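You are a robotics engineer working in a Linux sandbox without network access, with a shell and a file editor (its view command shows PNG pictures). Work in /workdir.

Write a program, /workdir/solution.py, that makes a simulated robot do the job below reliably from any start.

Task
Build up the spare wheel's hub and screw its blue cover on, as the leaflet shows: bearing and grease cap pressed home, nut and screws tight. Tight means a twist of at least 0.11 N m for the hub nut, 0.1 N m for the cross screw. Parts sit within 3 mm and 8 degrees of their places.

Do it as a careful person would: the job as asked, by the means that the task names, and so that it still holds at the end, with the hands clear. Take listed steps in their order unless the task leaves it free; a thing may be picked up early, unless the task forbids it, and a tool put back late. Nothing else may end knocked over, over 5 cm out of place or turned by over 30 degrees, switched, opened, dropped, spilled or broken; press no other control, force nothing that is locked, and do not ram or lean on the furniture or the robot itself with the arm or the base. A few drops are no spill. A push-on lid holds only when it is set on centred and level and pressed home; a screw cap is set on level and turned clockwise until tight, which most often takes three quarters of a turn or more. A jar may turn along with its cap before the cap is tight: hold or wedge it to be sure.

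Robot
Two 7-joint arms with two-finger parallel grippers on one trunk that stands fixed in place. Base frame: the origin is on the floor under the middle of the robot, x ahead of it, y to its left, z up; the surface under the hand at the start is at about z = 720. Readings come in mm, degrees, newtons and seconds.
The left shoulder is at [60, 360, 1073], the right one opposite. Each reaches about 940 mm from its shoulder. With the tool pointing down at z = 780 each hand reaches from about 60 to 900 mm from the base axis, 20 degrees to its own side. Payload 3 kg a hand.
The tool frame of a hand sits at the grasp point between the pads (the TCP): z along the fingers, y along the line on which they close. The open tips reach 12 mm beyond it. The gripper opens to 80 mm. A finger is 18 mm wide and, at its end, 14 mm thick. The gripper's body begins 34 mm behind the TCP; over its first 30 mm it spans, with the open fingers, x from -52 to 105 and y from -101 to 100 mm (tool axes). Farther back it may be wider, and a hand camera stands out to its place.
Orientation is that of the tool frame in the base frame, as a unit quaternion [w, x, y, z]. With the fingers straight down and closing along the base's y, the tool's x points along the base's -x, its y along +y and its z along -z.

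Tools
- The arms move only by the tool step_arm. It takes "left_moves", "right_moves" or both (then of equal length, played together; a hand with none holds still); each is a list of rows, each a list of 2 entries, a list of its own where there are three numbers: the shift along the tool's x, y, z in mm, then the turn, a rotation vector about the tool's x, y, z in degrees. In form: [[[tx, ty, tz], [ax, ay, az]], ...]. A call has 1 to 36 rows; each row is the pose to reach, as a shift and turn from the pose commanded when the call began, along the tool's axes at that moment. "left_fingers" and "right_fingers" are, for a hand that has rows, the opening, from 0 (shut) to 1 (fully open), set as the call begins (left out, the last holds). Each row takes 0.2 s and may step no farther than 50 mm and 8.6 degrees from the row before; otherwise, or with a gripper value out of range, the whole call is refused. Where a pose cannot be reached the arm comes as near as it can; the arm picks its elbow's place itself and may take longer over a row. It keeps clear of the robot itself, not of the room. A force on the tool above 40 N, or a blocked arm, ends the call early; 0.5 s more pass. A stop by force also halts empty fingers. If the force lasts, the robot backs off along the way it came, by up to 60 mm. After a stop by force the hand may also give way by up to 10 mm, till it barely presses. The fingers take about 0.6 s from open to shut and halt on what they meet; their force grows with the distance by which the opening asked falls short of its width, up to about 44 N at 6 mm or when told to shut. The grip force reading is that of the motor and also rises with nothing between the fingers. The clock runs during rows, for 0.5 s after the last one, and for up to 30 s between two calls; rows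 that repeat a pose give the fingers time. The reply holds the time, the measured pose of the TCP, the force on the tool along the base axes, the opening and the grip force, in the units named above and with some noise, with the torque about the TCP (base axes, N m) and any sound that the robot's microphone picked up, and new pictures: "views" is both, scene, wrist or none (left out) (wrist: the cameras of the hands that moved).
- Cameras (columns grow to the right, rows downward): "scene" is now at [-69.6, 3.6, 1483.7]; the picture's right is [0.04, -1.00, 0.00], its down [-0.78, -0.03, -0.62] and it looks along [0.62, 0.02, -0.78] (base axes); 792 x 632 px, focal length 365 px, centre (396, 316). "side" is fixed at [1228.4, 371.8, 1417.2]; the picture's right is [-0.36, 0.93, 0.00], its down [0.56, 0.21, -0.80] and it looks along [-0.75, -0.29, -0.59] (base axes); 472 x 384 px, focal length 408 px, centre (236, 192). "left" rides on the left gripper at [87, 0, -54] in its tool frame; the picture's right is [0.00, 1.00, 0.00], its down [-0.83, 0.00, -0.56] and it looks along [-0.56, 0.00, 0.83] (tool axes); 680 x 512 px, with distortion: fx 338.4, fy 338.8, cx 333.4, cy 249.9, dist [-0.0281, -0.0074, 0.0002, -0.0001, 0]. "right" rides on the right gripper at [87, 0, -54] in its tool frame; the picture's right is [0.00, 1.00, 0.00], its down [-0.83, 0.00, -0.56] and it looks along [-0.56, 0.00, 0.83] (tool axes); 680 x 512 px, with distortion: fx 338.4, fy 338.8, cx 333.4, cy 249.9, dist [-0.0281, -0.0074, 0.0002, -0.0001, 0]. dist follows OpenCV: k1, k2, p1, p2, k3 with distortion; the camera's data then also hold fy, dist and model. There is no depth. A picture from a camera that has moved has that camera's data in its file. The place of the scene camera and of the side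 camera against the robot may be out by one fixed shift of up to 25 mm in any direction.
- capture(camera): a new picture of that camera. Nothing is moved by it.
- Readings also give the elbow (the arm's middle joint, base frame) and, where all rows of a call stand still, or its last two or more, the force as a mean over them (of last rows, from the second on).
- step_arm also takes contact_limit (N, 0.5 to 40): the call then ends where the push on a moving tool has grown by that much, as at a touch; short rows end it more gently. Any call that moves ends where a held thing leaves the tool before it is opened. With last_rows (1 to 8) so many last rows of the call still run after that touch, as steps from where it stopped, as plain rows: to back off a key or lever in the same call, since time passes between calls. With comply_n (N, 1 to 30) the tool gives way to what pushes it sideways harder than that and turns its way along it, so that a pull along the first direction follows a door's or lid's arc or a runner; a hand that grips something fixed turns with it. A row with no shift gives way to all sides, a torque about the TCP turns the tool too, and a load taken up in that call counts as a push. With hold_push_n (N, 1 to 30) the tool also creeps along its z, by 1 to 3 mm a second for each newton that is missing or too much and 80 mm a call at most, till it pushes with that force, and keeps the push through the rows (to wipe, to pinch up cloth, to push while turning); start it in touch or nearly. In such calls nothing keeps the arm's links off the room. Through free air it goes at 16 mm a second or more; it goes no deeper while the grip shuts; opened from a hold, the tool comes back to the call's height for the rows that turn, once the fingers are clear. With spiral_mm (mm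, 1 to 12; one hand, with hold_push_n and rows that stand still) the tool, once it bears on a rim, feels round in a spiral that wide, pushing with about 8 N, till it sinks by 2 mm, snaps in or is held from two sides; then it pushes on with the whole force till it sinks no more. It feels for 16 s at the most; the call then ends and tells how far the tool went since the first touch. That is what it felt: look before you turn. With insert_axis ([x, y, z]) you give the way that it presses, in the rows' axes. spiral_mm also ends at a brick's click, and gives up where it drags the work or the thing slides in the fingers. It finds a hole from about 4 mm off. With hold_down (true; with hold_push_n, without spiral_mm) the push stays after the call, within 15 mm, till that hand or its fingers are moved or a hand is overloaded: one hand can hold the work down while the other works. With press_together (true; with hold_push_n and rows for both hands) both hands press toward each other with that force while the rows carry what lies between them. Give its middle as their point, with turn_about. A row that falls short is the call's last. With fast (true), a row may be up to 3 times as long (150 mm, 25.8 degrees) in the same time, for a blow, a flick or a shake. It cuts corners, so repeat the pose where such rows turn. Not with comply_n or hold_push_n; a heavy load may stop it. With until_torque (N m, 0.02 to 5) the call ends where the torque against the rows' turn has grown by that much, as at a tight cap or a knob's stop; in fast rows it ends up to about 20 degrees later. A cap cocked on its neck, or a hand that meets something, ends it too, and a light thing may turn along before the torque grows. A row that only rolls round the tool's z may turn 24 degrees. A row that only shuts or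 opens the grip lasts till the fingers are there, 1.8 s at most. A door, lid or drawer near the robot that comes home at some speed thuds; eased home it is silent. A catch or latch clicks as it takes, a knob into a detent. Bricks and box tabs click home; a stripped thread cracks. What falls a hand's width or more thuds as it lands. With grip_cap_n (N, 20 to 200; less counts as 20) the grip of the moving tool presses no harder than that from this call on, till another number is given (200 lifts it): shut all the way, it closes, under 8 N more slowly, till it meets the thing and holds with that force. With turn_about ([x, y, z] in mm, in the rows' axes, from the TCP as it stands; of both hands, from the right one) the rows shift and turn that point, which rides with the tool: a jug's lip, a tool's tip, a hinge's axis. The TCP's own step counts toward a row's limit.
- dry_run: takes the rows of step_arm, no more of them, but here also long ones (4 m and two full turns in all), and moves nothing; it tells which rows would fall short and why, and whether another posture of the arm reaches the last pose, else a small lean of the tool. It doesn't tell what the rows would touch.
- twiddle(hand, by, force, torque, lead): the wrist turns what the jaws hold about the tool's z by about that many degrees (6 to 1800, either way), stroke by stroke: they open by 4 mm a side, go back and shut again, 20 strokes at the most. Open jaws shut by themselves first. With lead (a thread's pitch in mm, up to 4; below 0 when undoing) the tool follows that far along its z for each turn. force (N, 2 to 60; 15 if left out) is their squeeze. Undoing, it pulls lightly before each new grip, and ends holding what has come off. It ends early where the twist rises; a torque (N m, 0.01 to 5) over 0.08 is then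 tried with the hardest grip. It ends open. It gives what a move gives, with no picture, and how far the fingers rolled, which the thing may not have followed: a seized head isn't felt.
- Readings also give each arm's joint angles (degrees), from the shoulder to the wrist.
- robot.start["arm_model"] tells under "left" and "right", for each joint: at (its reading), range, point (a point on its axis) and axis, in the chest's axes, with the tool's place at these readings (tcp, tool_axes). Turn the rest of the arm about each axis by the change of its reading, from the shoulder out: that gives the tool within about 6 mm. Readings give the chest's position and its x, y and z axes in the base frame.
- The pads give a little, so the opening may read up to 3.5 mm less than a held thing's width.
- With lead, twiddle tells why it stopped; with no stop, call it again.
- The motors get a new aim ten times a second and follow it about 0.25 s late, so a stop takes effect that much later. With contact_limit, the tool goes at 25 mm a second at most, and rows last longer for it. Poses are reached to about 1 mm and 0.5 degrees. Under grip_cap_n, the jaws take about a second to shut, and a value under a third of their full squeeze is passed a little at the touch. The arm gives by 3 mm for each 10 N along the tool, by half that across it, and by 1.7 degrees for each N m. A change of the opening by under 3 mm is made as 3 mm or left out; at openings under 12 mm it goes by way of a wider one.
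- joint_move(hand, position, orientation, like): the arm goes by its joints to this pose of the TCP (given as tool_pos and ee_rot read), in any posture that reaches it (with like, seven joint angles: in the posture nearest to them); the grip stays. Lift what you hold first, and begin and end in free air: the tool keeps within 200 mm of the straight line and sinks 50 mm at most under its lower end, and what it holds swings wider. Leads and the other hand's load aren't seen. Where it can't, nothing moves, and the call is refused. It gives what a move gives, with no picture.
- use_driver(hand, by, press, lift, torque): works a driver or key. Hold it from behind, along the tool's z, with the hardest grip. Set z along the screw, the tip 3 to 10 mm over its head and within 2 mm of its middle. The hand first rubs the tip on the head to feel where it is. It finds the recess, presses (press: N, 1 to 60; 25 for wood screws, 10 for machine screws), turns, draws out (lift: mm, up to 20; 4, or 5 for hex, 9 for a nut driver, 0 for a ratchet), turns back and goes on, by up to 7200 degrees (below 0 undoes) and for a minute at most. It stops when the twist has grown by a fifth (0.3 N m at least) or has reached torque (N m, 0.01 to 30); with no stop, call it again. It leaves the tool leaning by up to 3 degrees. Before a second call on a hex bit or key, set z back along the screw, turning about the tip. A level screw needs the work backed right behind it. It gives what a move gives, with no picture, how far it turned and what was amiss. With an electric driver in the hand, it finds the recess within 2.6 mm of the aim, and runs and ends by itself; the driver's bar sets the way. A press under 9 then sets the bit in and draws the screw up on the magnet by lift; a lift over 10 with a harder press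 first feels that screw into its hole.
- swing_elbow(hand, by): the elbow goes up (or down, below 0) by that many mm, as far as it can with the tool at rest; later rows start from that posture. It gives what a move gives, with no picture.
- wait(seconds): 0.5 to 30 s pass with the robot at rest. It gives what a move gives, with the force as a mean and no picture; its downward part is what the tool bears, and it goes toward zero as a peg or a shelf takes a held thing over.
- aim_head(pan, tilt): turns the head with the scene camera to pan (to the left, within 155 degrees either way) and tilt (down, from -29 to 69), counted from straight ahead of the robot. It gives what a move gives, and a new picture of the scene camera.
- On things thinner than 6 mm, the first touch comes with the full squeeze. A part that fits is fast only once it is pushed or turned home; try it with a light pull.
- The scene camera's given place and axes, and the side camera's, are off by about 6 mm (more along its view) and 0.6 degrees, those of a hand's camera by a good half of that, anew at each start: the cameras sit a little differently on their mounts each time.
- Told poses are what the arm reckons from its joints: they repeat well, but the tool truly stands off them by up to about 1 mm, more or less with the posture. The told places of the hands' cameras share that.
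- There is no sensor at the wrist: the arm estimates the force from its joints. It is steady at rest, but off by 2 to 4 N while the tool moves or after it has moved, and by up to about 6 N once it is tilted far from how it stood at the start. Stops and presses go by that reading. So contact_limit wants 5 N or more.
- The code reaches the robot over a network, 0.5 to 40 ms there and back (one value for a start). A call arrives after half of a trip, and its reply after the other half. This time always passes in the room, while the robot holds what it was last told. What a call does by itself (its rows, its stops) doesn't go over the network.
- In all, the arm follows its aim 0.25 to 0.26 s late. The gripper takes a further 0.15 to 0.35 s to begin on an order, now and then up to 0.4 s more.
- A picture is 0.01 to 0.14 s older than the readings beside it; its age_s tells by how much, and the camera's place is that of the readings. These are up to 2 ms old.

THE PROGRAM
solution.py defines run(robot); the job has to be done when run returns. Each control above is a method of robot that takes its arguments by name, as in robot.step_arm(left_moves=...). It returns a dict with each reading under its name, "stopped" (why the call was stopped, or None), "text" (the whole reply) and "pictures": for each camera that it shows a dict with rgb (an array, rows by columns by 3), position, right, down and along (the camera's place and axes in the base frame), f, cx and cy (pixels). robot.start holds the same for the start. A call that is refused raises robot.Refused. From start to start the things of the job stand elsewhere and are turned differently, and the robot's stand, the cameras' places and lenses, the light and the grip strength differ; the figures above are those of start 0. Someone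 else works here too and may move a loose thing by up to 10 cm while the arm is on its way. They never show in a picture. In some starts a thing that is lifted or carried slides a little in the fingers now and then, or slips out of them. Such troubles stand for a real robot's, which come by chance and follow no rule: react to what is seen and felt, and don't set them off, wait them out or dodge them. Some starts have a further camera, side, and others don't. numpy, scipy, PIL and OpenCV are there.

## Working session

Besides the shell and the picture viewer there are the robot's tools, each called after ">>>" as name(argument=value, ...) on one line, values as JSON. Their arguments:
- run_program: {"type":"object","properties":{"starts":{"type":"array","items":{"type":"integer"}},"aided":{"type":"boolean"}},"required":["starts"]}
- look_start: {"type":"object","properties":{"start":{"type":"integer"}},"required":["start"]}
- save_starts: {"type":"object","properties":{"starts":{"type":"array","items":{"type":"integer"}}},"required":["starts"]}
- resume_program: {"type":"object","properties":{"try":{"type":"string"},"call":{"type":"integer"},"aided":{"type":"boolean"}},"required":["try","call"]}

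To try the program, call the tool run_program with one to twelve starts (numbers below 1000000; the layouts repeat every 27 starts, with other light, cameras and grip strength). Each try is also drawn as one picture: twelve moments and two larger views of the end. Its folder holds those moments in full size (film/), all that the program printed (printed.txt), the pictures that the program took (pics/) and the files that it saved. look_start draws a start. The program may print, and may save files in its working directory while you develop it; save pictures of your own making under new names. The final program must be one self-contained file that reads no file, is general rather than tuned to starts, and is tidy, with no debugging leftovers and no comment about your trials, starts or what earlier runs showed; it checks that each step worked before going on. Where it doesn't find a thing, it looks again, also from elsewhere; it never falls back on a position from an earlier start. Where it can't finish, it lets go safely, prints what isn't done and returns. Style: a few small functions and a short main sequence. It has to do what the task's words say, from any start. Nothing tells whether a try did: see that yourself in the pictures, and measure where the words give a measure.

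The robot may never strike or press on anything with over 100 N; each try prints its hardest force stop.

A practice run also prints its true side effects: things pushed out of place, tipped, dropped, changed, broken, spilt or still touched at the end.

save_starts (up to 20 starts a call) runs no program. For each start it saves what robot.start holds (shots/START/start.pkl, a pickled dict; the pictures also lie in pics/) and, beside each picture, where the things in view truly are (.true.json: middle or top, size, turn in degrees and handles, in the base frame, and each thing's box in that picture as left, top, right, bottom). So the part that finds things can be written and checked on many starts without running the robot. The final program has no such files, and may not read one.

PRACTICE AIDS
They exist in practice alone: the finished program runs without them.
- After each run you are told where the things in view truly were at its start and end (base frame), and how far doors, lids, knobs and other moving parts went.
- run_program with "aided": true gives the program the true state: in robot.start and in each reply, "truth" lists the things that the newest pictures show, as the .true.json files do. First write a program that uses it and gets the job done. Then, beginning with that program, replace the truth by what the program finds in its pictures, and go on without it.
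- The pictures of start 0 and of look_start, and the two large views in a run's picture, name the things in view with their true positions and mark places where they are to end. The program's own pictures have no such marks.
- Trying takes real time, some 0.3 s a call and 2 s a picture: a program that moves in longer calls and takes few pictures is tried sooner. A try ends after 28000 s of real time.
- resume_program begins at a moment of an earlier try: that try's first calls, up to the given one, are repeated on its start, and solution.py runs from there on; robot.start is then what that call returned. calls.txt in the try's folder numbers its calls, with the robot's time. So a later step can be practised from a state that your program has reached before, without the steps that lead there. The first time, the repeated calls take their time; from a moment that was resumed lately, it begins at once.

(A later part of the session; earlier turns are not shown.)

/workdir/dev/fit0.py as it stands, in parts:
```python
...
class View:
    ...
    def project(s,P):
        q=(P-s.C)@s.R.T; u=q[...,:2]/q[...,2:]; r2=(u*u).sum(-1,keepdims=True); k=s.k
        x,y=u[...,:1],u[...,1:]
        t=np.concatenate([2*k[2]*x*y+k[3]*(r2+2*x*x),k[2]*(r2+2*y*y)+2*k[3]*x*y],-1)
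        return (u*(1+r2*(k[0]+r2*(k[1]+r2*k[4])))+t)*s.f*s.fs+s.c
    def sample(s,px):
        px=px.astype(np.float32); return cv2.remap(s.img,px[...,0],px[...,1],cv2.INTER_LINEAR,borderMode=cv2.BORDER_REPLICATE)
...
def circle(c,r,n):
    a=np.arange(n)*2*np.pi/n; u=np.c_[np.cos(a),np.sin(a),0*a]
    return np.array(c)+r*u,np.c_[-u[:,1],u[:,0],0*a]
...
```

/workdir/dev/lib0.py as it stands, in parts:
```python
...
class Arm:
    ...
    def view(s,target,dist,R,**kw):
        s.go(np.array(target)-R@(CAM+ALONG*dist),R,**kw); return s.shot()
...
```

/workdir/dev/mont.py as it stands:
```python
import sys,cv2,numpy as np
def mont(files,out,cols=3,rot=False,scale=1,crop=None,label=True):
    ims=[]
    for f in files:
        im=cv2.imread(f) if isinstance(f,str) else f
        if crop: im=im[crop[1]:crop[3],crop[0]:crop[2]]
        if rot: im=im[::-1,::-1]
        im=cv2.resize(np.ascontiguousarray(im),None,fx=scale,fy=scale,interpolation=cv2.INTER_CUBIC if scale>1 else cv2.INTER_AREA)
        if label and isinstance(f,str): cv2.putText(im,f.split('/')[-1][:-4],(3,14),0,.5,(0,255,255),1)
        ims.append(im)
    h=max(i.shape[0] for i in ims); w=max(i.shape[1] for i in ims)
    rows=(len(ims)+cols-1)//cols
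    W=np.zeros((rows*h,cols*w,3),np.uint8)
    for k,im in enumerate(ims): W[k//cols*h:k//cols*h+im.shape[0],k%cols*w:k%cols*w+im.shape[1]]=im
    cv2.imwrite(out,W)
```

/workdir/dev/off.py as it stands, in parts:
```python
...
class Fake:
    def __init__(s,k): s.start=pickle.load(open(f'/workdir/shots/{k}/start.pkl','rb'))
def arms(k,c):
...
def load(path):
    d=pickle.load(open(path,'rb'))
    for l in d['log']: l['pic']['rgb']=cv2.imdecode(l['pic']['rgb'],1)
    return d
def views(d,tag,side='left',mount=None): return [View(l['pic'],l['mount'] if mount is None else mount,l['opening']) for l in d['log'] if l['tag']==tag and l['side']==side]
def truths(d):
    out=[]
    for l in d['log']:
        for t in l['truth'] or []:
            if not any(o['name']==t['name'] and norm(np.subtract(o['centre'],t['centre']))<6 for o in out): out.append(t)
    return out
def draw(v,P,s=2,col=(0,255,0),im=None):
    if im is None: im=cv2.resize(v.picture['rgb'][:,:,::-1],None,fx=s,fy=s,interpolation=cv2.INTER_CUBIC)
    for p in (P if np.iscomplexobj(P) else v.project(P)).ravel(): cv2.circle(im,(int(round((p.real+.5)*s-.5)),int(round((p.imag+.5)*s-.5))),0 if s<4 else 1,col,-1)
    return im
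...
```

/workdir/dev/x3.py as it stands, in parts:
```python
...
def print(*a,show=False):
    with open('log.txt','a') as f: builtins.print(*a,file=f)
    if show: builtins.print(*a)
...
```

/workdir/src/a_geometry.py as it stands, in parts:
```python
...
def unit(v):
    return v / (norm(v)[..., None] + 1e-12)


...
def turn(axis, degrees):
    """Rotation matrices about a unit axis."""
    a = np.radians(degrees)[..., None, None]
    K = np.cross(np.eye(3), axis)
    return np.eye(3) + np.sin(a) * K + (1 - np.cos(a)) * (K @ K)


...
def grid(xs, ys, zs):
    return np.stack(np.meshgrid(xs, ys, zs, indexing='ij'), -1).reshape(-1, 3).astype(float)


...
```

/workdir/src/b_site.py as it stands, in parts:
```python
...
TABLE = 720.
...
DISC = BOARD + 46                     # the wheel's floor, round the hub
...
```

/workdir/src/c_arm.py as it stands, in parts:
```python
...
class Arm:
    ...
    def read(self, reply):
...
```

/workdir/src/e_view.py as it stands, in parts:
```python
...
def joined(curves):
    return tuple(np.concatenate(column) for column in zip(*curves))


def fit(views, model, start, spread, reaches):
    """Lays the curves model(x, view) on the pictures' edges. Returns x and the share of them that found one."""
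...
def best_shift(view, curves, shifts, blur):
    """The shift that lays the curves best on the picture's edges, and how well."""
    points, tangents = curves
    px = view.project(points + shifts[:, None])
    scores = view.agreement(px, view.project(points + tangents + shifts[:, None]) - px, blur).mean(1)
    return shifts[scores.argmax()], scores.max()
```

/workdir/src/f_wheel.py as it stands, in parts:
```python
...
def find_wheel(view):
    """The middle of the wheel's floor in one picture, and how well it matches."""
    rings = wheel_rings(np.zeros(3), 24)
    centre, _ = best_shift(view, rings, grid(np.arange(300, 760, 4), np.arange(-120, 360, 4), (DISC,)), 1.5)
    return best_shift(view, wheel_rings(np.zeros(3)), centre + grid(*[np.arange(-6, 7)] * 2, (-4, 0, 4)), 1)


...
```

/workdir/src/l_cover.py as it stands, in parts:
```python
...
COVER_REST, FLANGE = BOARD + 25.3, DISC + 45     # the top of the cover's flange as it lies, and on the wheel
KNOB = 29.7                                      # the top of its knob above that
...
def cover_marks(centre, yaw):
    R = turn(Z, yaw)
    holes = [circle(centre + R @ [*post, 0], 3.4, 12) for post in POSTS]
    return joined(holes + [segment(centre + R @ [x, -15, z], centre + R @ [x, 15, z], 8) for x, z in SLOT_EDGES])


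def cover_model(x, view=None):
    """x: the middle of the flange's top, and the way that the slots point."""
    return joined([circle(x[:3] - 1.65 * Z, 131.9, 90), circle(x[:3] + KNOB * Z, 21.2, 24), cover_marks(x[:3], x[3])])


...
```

View /workdir/start0/pics/000_scene.png

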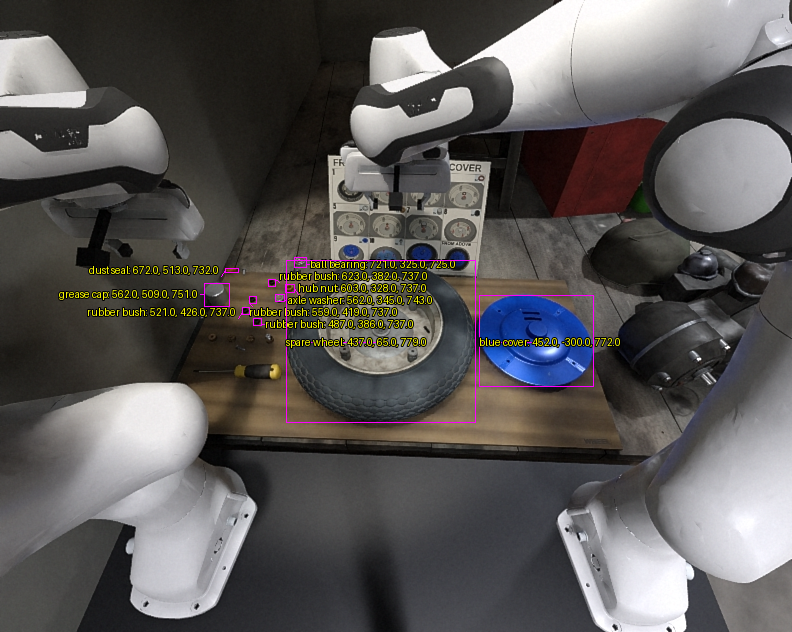

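```bash
cd /workdir; cat > dev/c3.py <<'E'
exec(open('/workdir/dev/off.py').read())
np.set_printoptions(precision=2)
for k in (7,10,25):
    d=load(f'runs/039_start{k}/data.pkl')
    L=[l for l in d['log'] if l['side']=='right' and l['tag']!='wheel']
    ck=pickle.load(open(f'runs/039_start{k}/ck_11.pkl','rb')); o=ck['arms'][1]['site'][2]['origin']; print(k,len(L),'origin',o,[t['centre'] for t in truths(d) if t['name']=='spare wheel'])
    for l in L:
        t=[t for t in l['truth'] if t['name']=='blue cover']
        print('  ',l['n'],l['p'],t and (t[0]['centre'],t[0]['yaw'],t[0]['tilt']))
    for t in truths(d):
        if 'leaf' in t['name']: print(t)
E
python dev/c3.py
```

```text
7 12 origin [437.02 215.22   0.1 ] [[437.0, 215.0, 779.0]]
   38 [ 478.8 -150.1  955.9] ([452.0, -150.0, 772.0], -90.0, 0)
   39 [ 454.5 -145.7  871.4] ([452.0, -150.0, 772.0], -90.0, 0)
   40 [ 446.9 -146.9  871.3] ([452.0, -150.0, 772.0], -90.0, 0)
   41 [ 464.   215.5 1021.5] ([437.0, 215.0, 837.0], -89.0, 0)
   42 [428.2 191.6 934.7] ([437.0, 215.0, 837.0], -89.0, 0)
   43 [456.4 199.2 934.7] ([437.0, 215.0, 837.0], -89.0, 0)
   44 [ 461.2  210.8 1055.5] ([437.0, 215.0, 837.0], -89.0, 0)
   45 [435.3 172.3 962.4] ([437.0, 215.0, 837.0], -89.0, 0)
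   46 [476.2 200.7 962.1] ([437.0, 215.0, 837.0], -89.0, 0)
   47 [ 352.1  142.5 1062.6] ([437.0, 215.0, 837.0], -89.0, 0)
   48 [454.9 157.2 987.8] ([437.0, 215.0, 837.0], -89.0, 0)
   49 [494.1 213.1 988.1] ([437.0, 215.0, 837.0], -89.0, 0)
{'name': 'leaflet', 'centre': [809.0, 249.0, 853.0], 'size': [420.0, 193.0, 265.0], 'yaw': -92.0, 'tilt': 0, 'foot_top_z': [720.0, 985.0]}
10 12 origin [436.87 165.09   0.08] [[437.0, 165.0, 779.0]]
   36 [ 478.9 -199.8  955.9] ([452.0, -200.0, 772.0], -90.0, 0)
   37 [ 453.7 -196.3  870.9] ([452.0, -200.0, 772.0], -90.0, 0)
   38 [ 447.  -197.2  871.9] ([452.0, -200.0, 772.0], -90.0, 0)
   39 [ 463.4  164.7 1021.9] ([436.0, 165.0, 837.0], -91.0, 0)
   40 [438.1 168.4 936.9] ([436.0, 165.0, 837.0], -91.0, 0)
   41 [439.4 161.4 936.9] ([436.0, 165.0, 837.0], -91.0, 0)
   42 [ 459.   163.1 1053.6] ([436.0, 165.0, 837.0], -91.0, 0)
   43 [432.  159.9 967.6] ([436.0, 165.0, 837.0], -91.0, 0)
   44 [451.7 158.2 966.7] ([436.0, 165.0, 837.0], -91.0, 0)
   45 [ 350.9   92.2 1061.8] ([436.0, 165.0, 837.0], -91.0, 0)
   46 [441.  148.7 996.7] ([436.0, 165.0, 837.0], -91.0, 0)
   47 [466.  163.4 994.8] ([436.0, 165.0, 837.0], -91.0, 0)
{'name': 'leaflet', 'centre': [777.0, 213.0, 853.0], 'size': [420.0, 193.0, 265.0], 'yaw': -91.0, 'tilt': 0, 'foot_top_z': [720.0, 985.0]}
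25 12 origin [486.91  63.95   0.13] [[487.0, 65.0, 779.0]]
   44 [ 529.4 -300.8  955.8] ([502.0, -300.0, 772.0], -90.0, 0)
   45 [ 504.4 -297.5  871.8] ([502.0, -300.0, 772.0], -90.0, 0)
   46 [ 496.9 -298.3  871.7] ([502.0, -300.0, 772.0], -90.0, 0)
   47 [ 514.3   63.9 1022.2] ([487.0, 65.0, 837.0], -90.0, 0)
   48 [487.8  68.5 937.3] ([487.0, 65.0, 837.0], -90.0, 0)
   49 [491.6  60.5 937.3] ([487.0, 65.0, 837.0], -90.0, 0)
   50 [ 507.9   72.4 1054.4] ([487.0, 65.0, 837.0], -90.0, 0)
   51 [486.5  58.4 968.1] ([487.0, 65.0, 837.0], -90.0, 0)
   52 [503.8  57.4 966.6] ([487.0, 65.0, 837.0], -90.0, 0)
   53 [ 503.3   76.6 1085.8] ([487.0, 65.0, 837.0], -90.0, 0)
   54 [490.9  49.7 997.9] ([487.0, 65.0, 837.0], -90.0, 0)
   55 [516.1  64.5 995.4] ([487.0, 65.0, 837.0], -90.0, 0)
{'name': 'leaflet', 'centre': [830.0, 85.0, 853.0], 'size': [420.0, 193.0, 265.0], 'yaw': -92.0, 'tilt': 0, 'foot_top_z': [720.0, 985.0]}
```

```bash
cd /workdir; cat > dev/c4.py <<'E'
exec(open('/workdir/dev/off.py').read())
seen={}
for p in sorted(glob.glob('runs/03[5-9]_start*/data.pkl')):
    d=pickle.load(open(p,'rb')); T=truths(d); k=int(p.split('start')[1].split('/')[0])
    w=[t for t in T if t['name']=='spare wheel']; l=[t for t in T if t['name']=='leaflet']
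    if w and l: seen[k]=(w[0]['centre'][:2],np.subtract(l[0]['centre'],w[0]['centre'])[:2],l[0]['yaw'])
    for t in T: seen.setdefault('names',set()).add(t['name'])
for k in seen: print(k,seen[k])
E
python dev/c4.py; cat shots/7/pics/*scene*.true.json | head -c 600; ls shots/7 shots/7/pics
```

```text
0 ([437.0, 65.0], array([348., -50.]), -92.0)
names {'blue cover', 'axle washer', 'cross screwdriver', 'old engine', 'wheel board', 'ball bearing', 'grease cap', 'spacer', 'cross screw', 'spare wheel', 'dust seal', 'hub nut', 'leaflet', 'rubber bush'}
22 ([587.0, 65.0], array([355., -23.]), -90.0)
1 ([437.0, 65.0], array([349., -50.]), -91.0)
14 ([537.0, 65.0], array([338.,   5.]), -90.0)
17 ([437.0, 65.0], array([338.,   5.]), -90.0)
18 ([487.0, 115.0], array([359., -20.]), -85.0)
19 ([437.0, 115.0], array([372.,  21.]), -95.0)
21 ([437.0, 165.0], array([382., -13.]), -79.0)
23 ([487.0, 115.0], array([382., -28.]), -83.0)
3 ([487.0, 115.0], array([357.,   4.]), -89.0)
4 ([537.0, 65.0], array([344.,  30.]), -89.0)
6 ([437.0, 65.0], array([349.,  17.]), -89.0)
8 ([437.0, 65.0], array([348., -17.]), -89.0)
7 ([437.0, 215.0], array([372.,  34.]), -92.0)
10 ([437.0, 165.0], array([340.,  48.]), -91.0)
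11 ([487.0, 115.0], array([ 357., -108.]), -86.0)
15 ([437.0, 115.0], array([357.,   3.]), -94.0)
25 ([487.0, 65.0], array([343.,  20.]), -92.0)
26 ([437.0, 115.0], array([346., -14.]), -90.0)
{"time_s": 0.0, "things": [{"name": "spacer", "centre": [601.0, 540.0, 737.0], "size": [20.0, 20.0, 10.0], "yaw": -175.0, "tilt": 0, "foot_top_z": [732.0, 742.0], "box": [268, 260, 276, 266]}, {"name": "dust seal", "centre": [652.0, 560.0, 735.0], "size": [34.0, 34.0, 7.0], "yaw": -30.0, "tilt": 0, "foot_top_z": [732.0, 739.0], "box": [267, 247, 278, 256]}, {"name": "axle washer", "centre": [562.0, 495.0, 743.0], "size": [24.0, 24.0, 2.0], "yaw": -90.0, "tilt": 0, "foot_top_z": [742.0, 744.0]}, {"name": "rubber bush", "centre": [491.0, 645.0, 737.0], "size": [16.0, 16.0, 10.0], "yaw": 145.0, "shots/7:
pics
start.pkl

shots/7/pics:
000_left.json
000_left.png
000_left.true.json
000_right.json
000_right.png
000_right.true.json
000_scene.json
000_scene.png
000_scene.true.json
000_side.json
000_side.png
000_side.true.json
```

```bash
cd /workdir; cat dev/mont.py; cat > dev/c5.py <<'E'
exec(open('/workdir/dev/off.py').read())
d=load('runs/039_start10/data.pkl')
V=views(d,'wheel')+views(d,'wheel','right')[:1]+views(d,'parts')[3:4]
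cv2.imwrite('v/a.png',np.vstack([np.hstack([v.picture['rgb'][:,:,::-1] for v in V[i:i+3]]) for i in (0,3)])[::1,::1])
E
python dev/c5.py; python -c "
import cv2;i=cv2.imread('/workdir/v/a.png');cv2.imwrite('/workdir/v/a.png',cv2.resize(i,None,fx=.7,fy=.7,interpolation=cv2.INTER_AREA))"
```

```text
import sys,cv2,numpy as np
def mont(files,out,cols=3,rot=False,scale=1,crop=None,label=True):
    ims=[]
    for f in files:
        im=cv2.imread(f) if isinstance(f,str) else f
        if crop: im=im[crop[1]:crop[3],crop[0]:crop[2]]
        if rot: im=im[::-1,::-1]
        im=cv2.resize(np.ascontiguousarray(im),None,fx=scale,fy=scale,interpolation=cv2.INTER_CUBIC if scale>1 else cv2.INTER_AREA)
        if label and isinstance(f,str): cv2.putText(im,f.split('/')[-1][:-4],(3,14),0,.5,(0,255,255),1)
        ims.append(im)
    h=max(i.shape[0] for i in ims); w=max(i.shape[1] for i in ims)
    rows=(len(ims)+cols-1)//cols
    W=np.zeros((rows*h,cols*w,3),np.uint8)
    for k,im in enumerate(ims): W[k//cols*h:k//cols*h+im.shape[0],k%cols*w:k%cols*w+im.shape[1]]=im
    cv2.imwrite(out,W)
```

View /workdir/v/a.png

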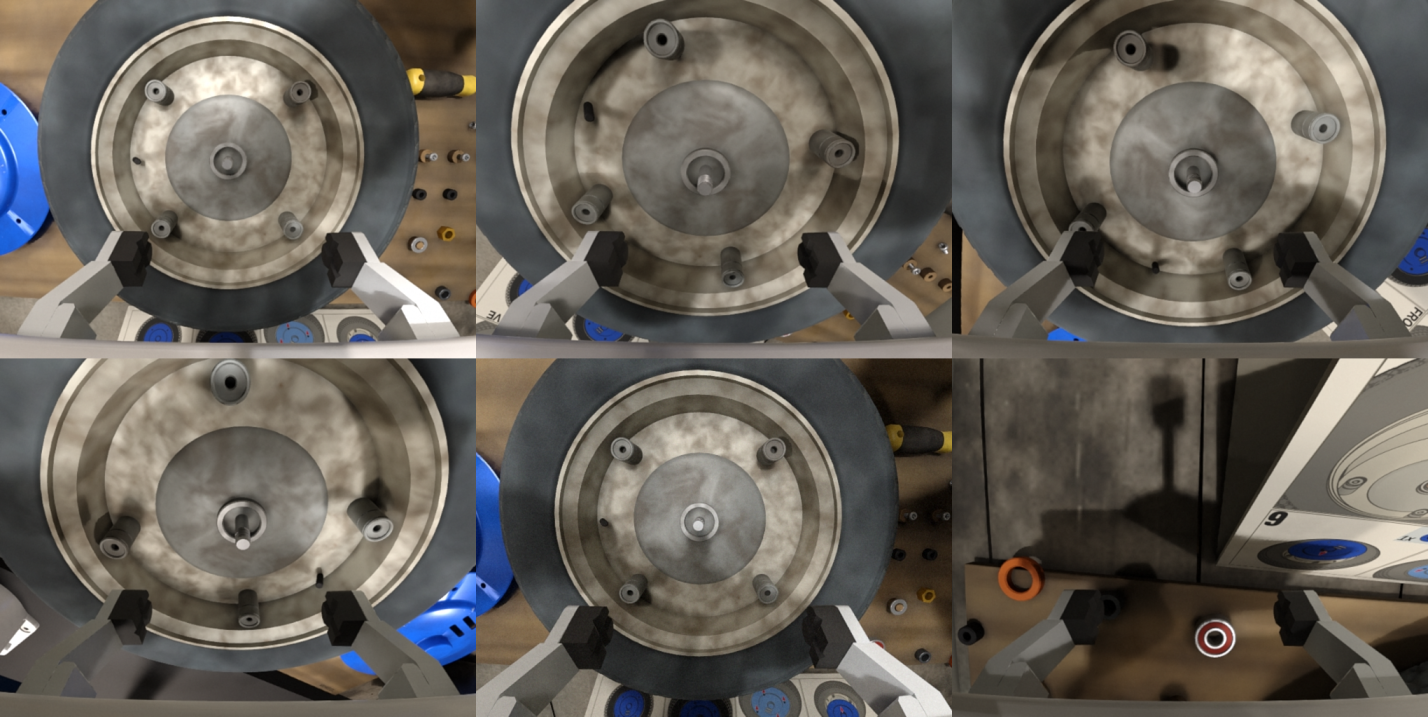

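```bash
cd /workdir; cat > dev/c6.py <<'E'
exec(open('/workdir/dev/off.py').read())
TR={0:(348,-50,-92),22:(355,-23,-90),1:(349,-50,-91),14:(338,5,-90),17:(338,5,-90),18:(359,-20,-85),19:(372,21,-95),21:(382,-13,-79),23:(382,-28,-83),3:(357,4,-89),4:(344,30,-89),6:(349,17,-89),8:(348,-17,-89),7:(372,34,-92),10:(340,48,-91),11:(357,-108,-86),15:(357,3,-94),25:(343,20,-92),26:(346,-14,-90)}
def sheet(grow):
    c=[(0,-210-grow,60),(0,-210-grow,297+grow),(0,210+grow,297+grow),(0,210+grow,60)]
    return np.concatenate([np.linspace(a,b,16) for a,b in zip(c,c[1:])])@turn(Y,30.).T
ims=[]
for k in TR:
    s=pickle.load(open(f'shots/{k}/start.pkl','rb')); v=View(s['pictures']['scene']); c,sc=find_wheel(v)
    t0=time.time(); light=v.log.mean(2)
    poses=grid(np.arange(225,305,5),np.arange(-150,100,4),np.arange(-14,15,2))
    def at(g): return c+(TABLE-DISC)*Z+(poses*[1,1,0])[:,None]+sheet(g)@turn(Z,poses[:,2]).swapaxes(1,2)
    score=np.clip(sample(light,v.project(at(-6)))-sample(light,v.project(at(6))),-.2,.6).mean(1); i=score.argmax(); x,y,a=poses[i]
    print(k,'%.2f %.1fs'%(score[i],time.time()-t0),poses[i],'err',np.array([x+96.5*np.cos(np.radians(a)),y+96.5*np.sin(np.radians(a)),a-90])-TR[k])
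    ims.append(draw(v,at(0)[i],1)[100:380,250:560])
mont(ims[:15],'v/a.png',5)
E
python dev/c6.py
```

```text
0 0.44 0.1s [235. -50.   0.] err [-16.5   0.    2. ]
22 0.19 0.1s [225. -14.  -4.] err [-33.7   2.3  -4. ]
1 0.42 0.1s [225. -50.   0.] err [-27.5   0.    1. ]
14 0.47 0.1s [230.  -6.   4.] err [-11.7  -4.3   4. ]
17 0.27 0.2s [290.  22.   0.] err [48.5 17.   0. ]
18 0.34 0.2s [260. -22.   0.] err [-2.5 -2.  -5. ]
19 0.49 0.1s [250.  34.  -8.] err [-26.4  -0.4  -3. ]
21 0.40 0.1s [265. -30.  10.] err [-22.   -0.2  -1. ]
23 0.25 0.1s [240. -50.  10.] err [-47.   -5.2   3. ]
3 0.27 0.1s [250.  -6.   4.] err [-10.7  -3.3   3. ]
4 0.43 0.1s [230.  22.   6.] err [-18.    2.1   5. ]
6 0.35 0.1s [225.  14.   0.] err [-27.5  -3.   -1. ]
8 0.45 0.1s [230. -18.   0.] err [-21.5  -1.   -1. ]
7 0.42 0.1s [300.  66.  -6.] err [24.  21.9 -4. ]
10 0.35 0.2s [225.  50.  -2.] err [-18.6  -1.4  -1. ]
11 0.32 0.1s [ 290. -130.    6.] err [ 29.  -11.9   2. ]
15 0.42 0.1s [225.  10.  -6.] err [-36.   -3.1  -2. ]
25 0.42 0.1s [225.  18.   0.] err [-21.5  -2.    2. ]
26 0.45 0.1s [225. -22.   2.] err [-24.6  -4.6   2. ]
```

View /workdir/v/a.png

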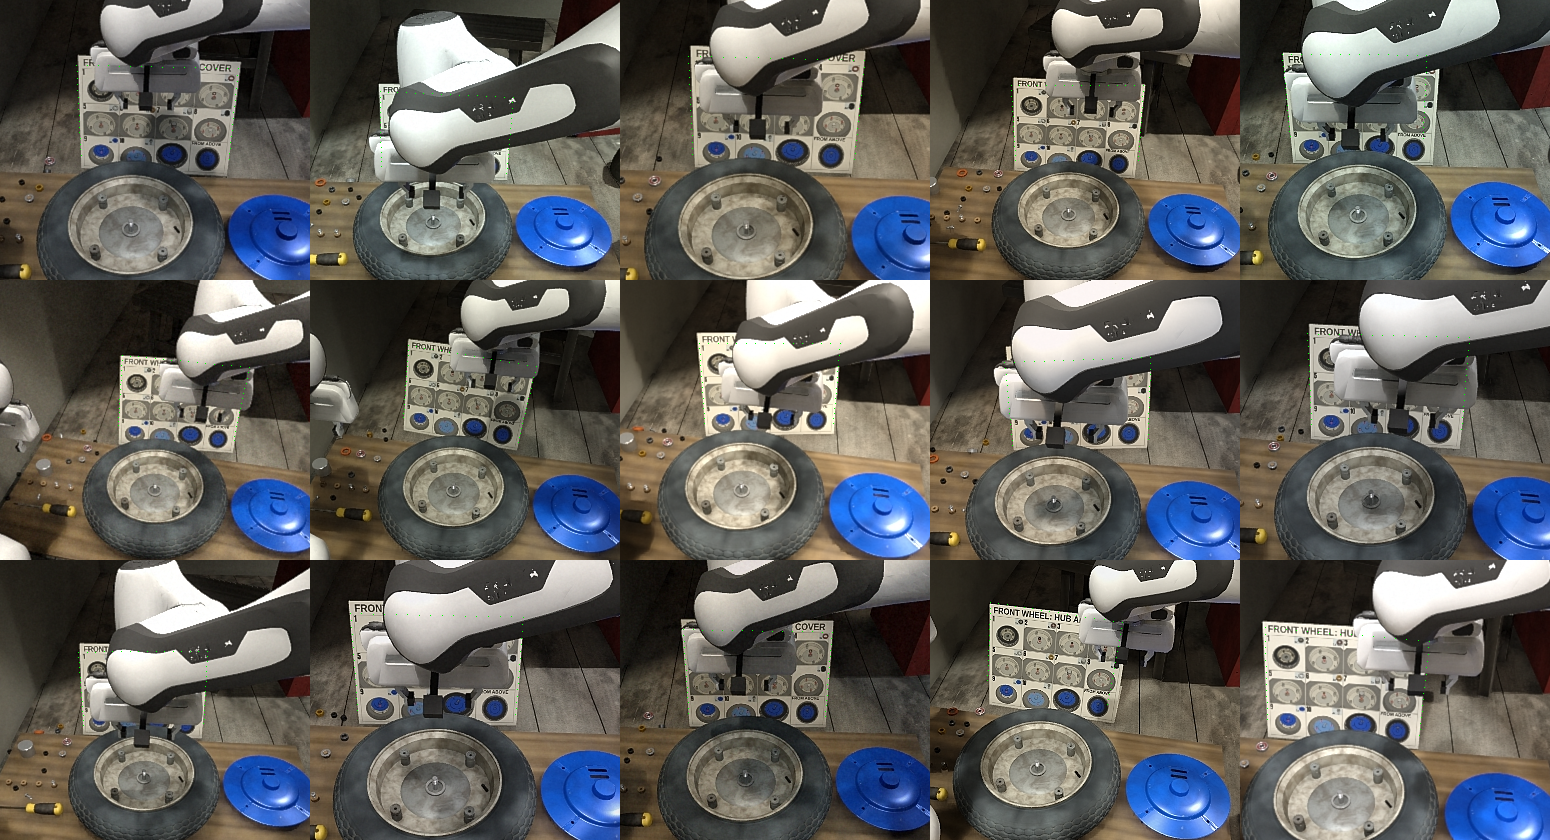

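```bash
cd /workdir; cat > dev/c7.py <<'E'
exec(open('/workdir/dev/off.py').read())
TR={0:(348,-50,-92),1:(349,-50,-91),14:(338,5,-90),19:(372,21,-95),21:(382,-13,-79),7:(372,34,-92),10:(340,48,-91),15:(357,3,-94),25:(343,20,-92),26:(346,-14,-90),18:(359,-20,-85)}
G=grid(np.arange(-115,-60,5),np.arange(10,130,5),np.arange(200,226,3)); S=0
for k,(x,y,a) in TR.items():
    s=pickle.load(open(f'shots/{k}/start.pkl','rb')); v=View(s['pictures']['scene']); c,sc=find_wheel(v); light=v.log.mean(2)
    def at(g):
        b=np.c_[G[:,0],G[:,2]+g,0*G[:,0]]; t=np.c_[G[:,1],G[:,2]+g,0*G[:,0]+262]; t=t+unit(t-b)*g; b=b+.2*(t-b); m=np.array([1,-1,1])
        P=np.concatenate([np.linspace(u,w,16,axis=1) for u,w in ((b,t),(t,t*m),(t*m,b*m))],1)
        return c+(TABLE-DISC)*Z+[x,y,0]+P@turn(Z,np.array(a+90.)).T
    sc=np.clip(sample(light,v.project(at(-6)))-sample(light,v.project(at(6))),-.2,.6).mean(1); S=S+sc; print(k,G[sc.argmax()],sc.max().round(2))
print(G[np.argsort(-S)[:6]],S.max()/len(TR))
E
python dev/c7.py
```

```text
0 [-75.  85. 218.] 0.5
1 [-65.  55. 218.] 0.44
14 [-70.  60. 215.] 0.48
19 [-95.  20. 209.] 0.44
21 [-70.  35. 218.] 0.4
7 [-100.   65.  215.] 0.45
10 [-90.  20. 212.] 0.4
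15 [-90.  85. 218.] 0.48
25 [-105.   15.  209.] 0.45
26 [-65.  60. 218.] 0.42
18 [-115.   10.  206.] 0.38
[[-100.   65.  215.]
 [-105.   65.  215.]
 [ -95.   65.  215.]
 [ -95.   60.  215.]
 [ -90.   60.  215.]
 [-100.   60.  215.]] 0.39013737
```

```bash
cd /workdir; cat > dev/c3.py <<'E'
exec(open('/workdir/dev/off.py').read())
np.set_printoptions(precision=2)
def blue(view):
    v=copy.copy(view); v.maps={}; v.log=(view.log[...,2:]-view.log[...,:1]).repeat(3,2)*.6; return v
ims=[]
for k in (7,10,25):
    d=load(f'runs/039_start{k}/data.pkl')
    L=[l for l in d['log'] if l['side']=='right' and l['tag']!='wheel']
    ck=pickle.load(open(f'runs/039_start{k}/ck_11.pkl','rb')); o=ck['arms'][1]['site'][2]['origin']
    for i in range(4):
        V=[View(l['pic'],l['mount'],l['opening']) for l in L[3*i:3*i+3]]; B=[blue(v) for v in V]
        c=o+([0,0,FLANGE] if i else [15,-365,COVER_REST]); c0=c.copy()
        c=c+best_shift(B[0],circle(c-1.65*Z,131.9,60),grid(*[np.arange(-130,131,2)]*2,(0,)),1.5)[0]
        c,s1=fit(B,lambda x,view: circle(x-1.65*Z,131.9,90),c,(3,3,.5),(8,5,3))
        yaw=max(np.arange(-180,180.),key=lambda a:sum(best_shift(v,cover_marks(c,a),np.zeros((1,3)),1.5)[1] for v in V))
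        xb,sb=fit(B,cover_model,np.r_[c,yaw],(2,2,2,2),(4,3,2,2))
        x,s=fit(V,cover_model,np.r_[c,yaw],(2,2,2,2),(2,2))
        m=lambda x,view: joined([circle(x[:3]+KNOB*Z,21.2,24),cover_marks(x[:3],x[3])])
        xm,sm=fit(V,m,np.r_[c,yaw],(2,2,2,2),(4,3,2,2))
        z=np.r_[c0,0]
        print(k,i,'ring',c-c0,'%.2f'%s1,yaw,'blue',xb-z,'%.2f'%sb,'all',x-z,'%.2f'%s,'marks',xm-z,'%.2f'%sm)
        if k==25 and i==1: cv2.imwrite('v/a.png',draw(V[1],cover_model(xm)[0],2))
E
python dev/c3.py
```

```text
7 0 ring [ 0.09 -0.27 -0.14] 0.83 0.0 blue [-0.01 -0.36 -0.22 -0.22] 0.68 all [-0.04 -0.28 -0.4   0.01] 0.69 marks [-0.2  -0.28 -1.37  0.04] 0.68
7 1 ring [-0.32 -0.15  0.38] 0.55 1.0 blue [-0.42 -0.04  0.24  1.31] 0.49 all [-0.3   0.01 -0.03  0.79] 0.59 marks [-0.52  0.22 -1.68  0.8 ] 0.55
7 2 ring [-0.33 -0.49  0.97] 0.64 1.0 blue [-0.34 -0.43  0.67  1.92] 0.52 all [-0.39 -0.22  0.25  0.87] 0.63 marks [-0.25  0.06 -1.6   0.68] 0.64
7 3 ring [-0.6  -0.76  1.14] 0.64 1.0 blue [-0.56 -0.81  1.24  1.77] 0.53 all [-0.2  -0.13  0.11  0.85] 0.69 marks [-0.15  0.05 -1.54  0.83] 0.71
10 0 ring [-0.18  0.3   0.42] 0.67 0.0 blue [-0.31  0.36  0.43 -0.1 ] 0.61 all [-0.39  0.38  0.39  0.04] 0.61 marks [-0.32  0.47 -0.8  -0.11] 0.58
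10 1 ring [-1.41 -0.43  0.69] 0.62 -1.0 blue [-1.19 -0.12  0.28 -0.85] 0.50 all [-0.99 -0.3   0.16 -0.62] 0.66 marks [-0.99 -0.13 -1.78 -0.56] 0.60
10 2 ring [-1.13 -0.4   0.63] 0.57 -1.0 blue [-0.87  0.06 -0.24 -1.42] 0.56 all [-1.03 -0.34  0.12 -0.56] 0.63 marks [-1.1  -0.01 -1.4  -0.53] 0.63
10 3 ring [-0.85 -1.03  1.24] 0.75 -1.0 blue [-0.79 -1.11  1.32 -1.54] 0.62 all [-0.45 -0.7   0.18 -0.64] 0.67 marks [-0.31 -0.66 -1.17 -0.61] 0.72
25 0 ring [-0.43  0.09  0.36] 0.85 0.0 blue [-0.55  0.14  0.34  0.01] 0.70 all [-0.63  0.19  0.2   0.01] 0.71 marks [-0.72  0.26 -0.89 -0.01] 0.75
25 1 ring [-0.5  -0.07  0.21] 0.71 0.0 blue [-0.43 -0.06  0.04 -0.17] 0.60 all [-0.43 -0.08 -0.01 -0.42] 0.62 marks [-0.51  0.21 -1.51 -0.44] 0.62
25 2 ring [-0.21  0.03  0.31] 0.75 0.0 blue [-0.12  0.05  0.08 -0.27] 0.62 all [-0.34  0.01  0.23 -0.44] 0.75 marks [-0.29  0.14 -0.88 -0.45] 0.73
25 3 ring [-0.57 -0.27  0.59] 0.67 0.0 blue [-0.39 -0.2   0.21  0.29] 0.61 all [-0.41 -0.2   0.18 -0.37] 0.78 marks [-0.28 -0.18 -0.88 -0.39] 0.72
```

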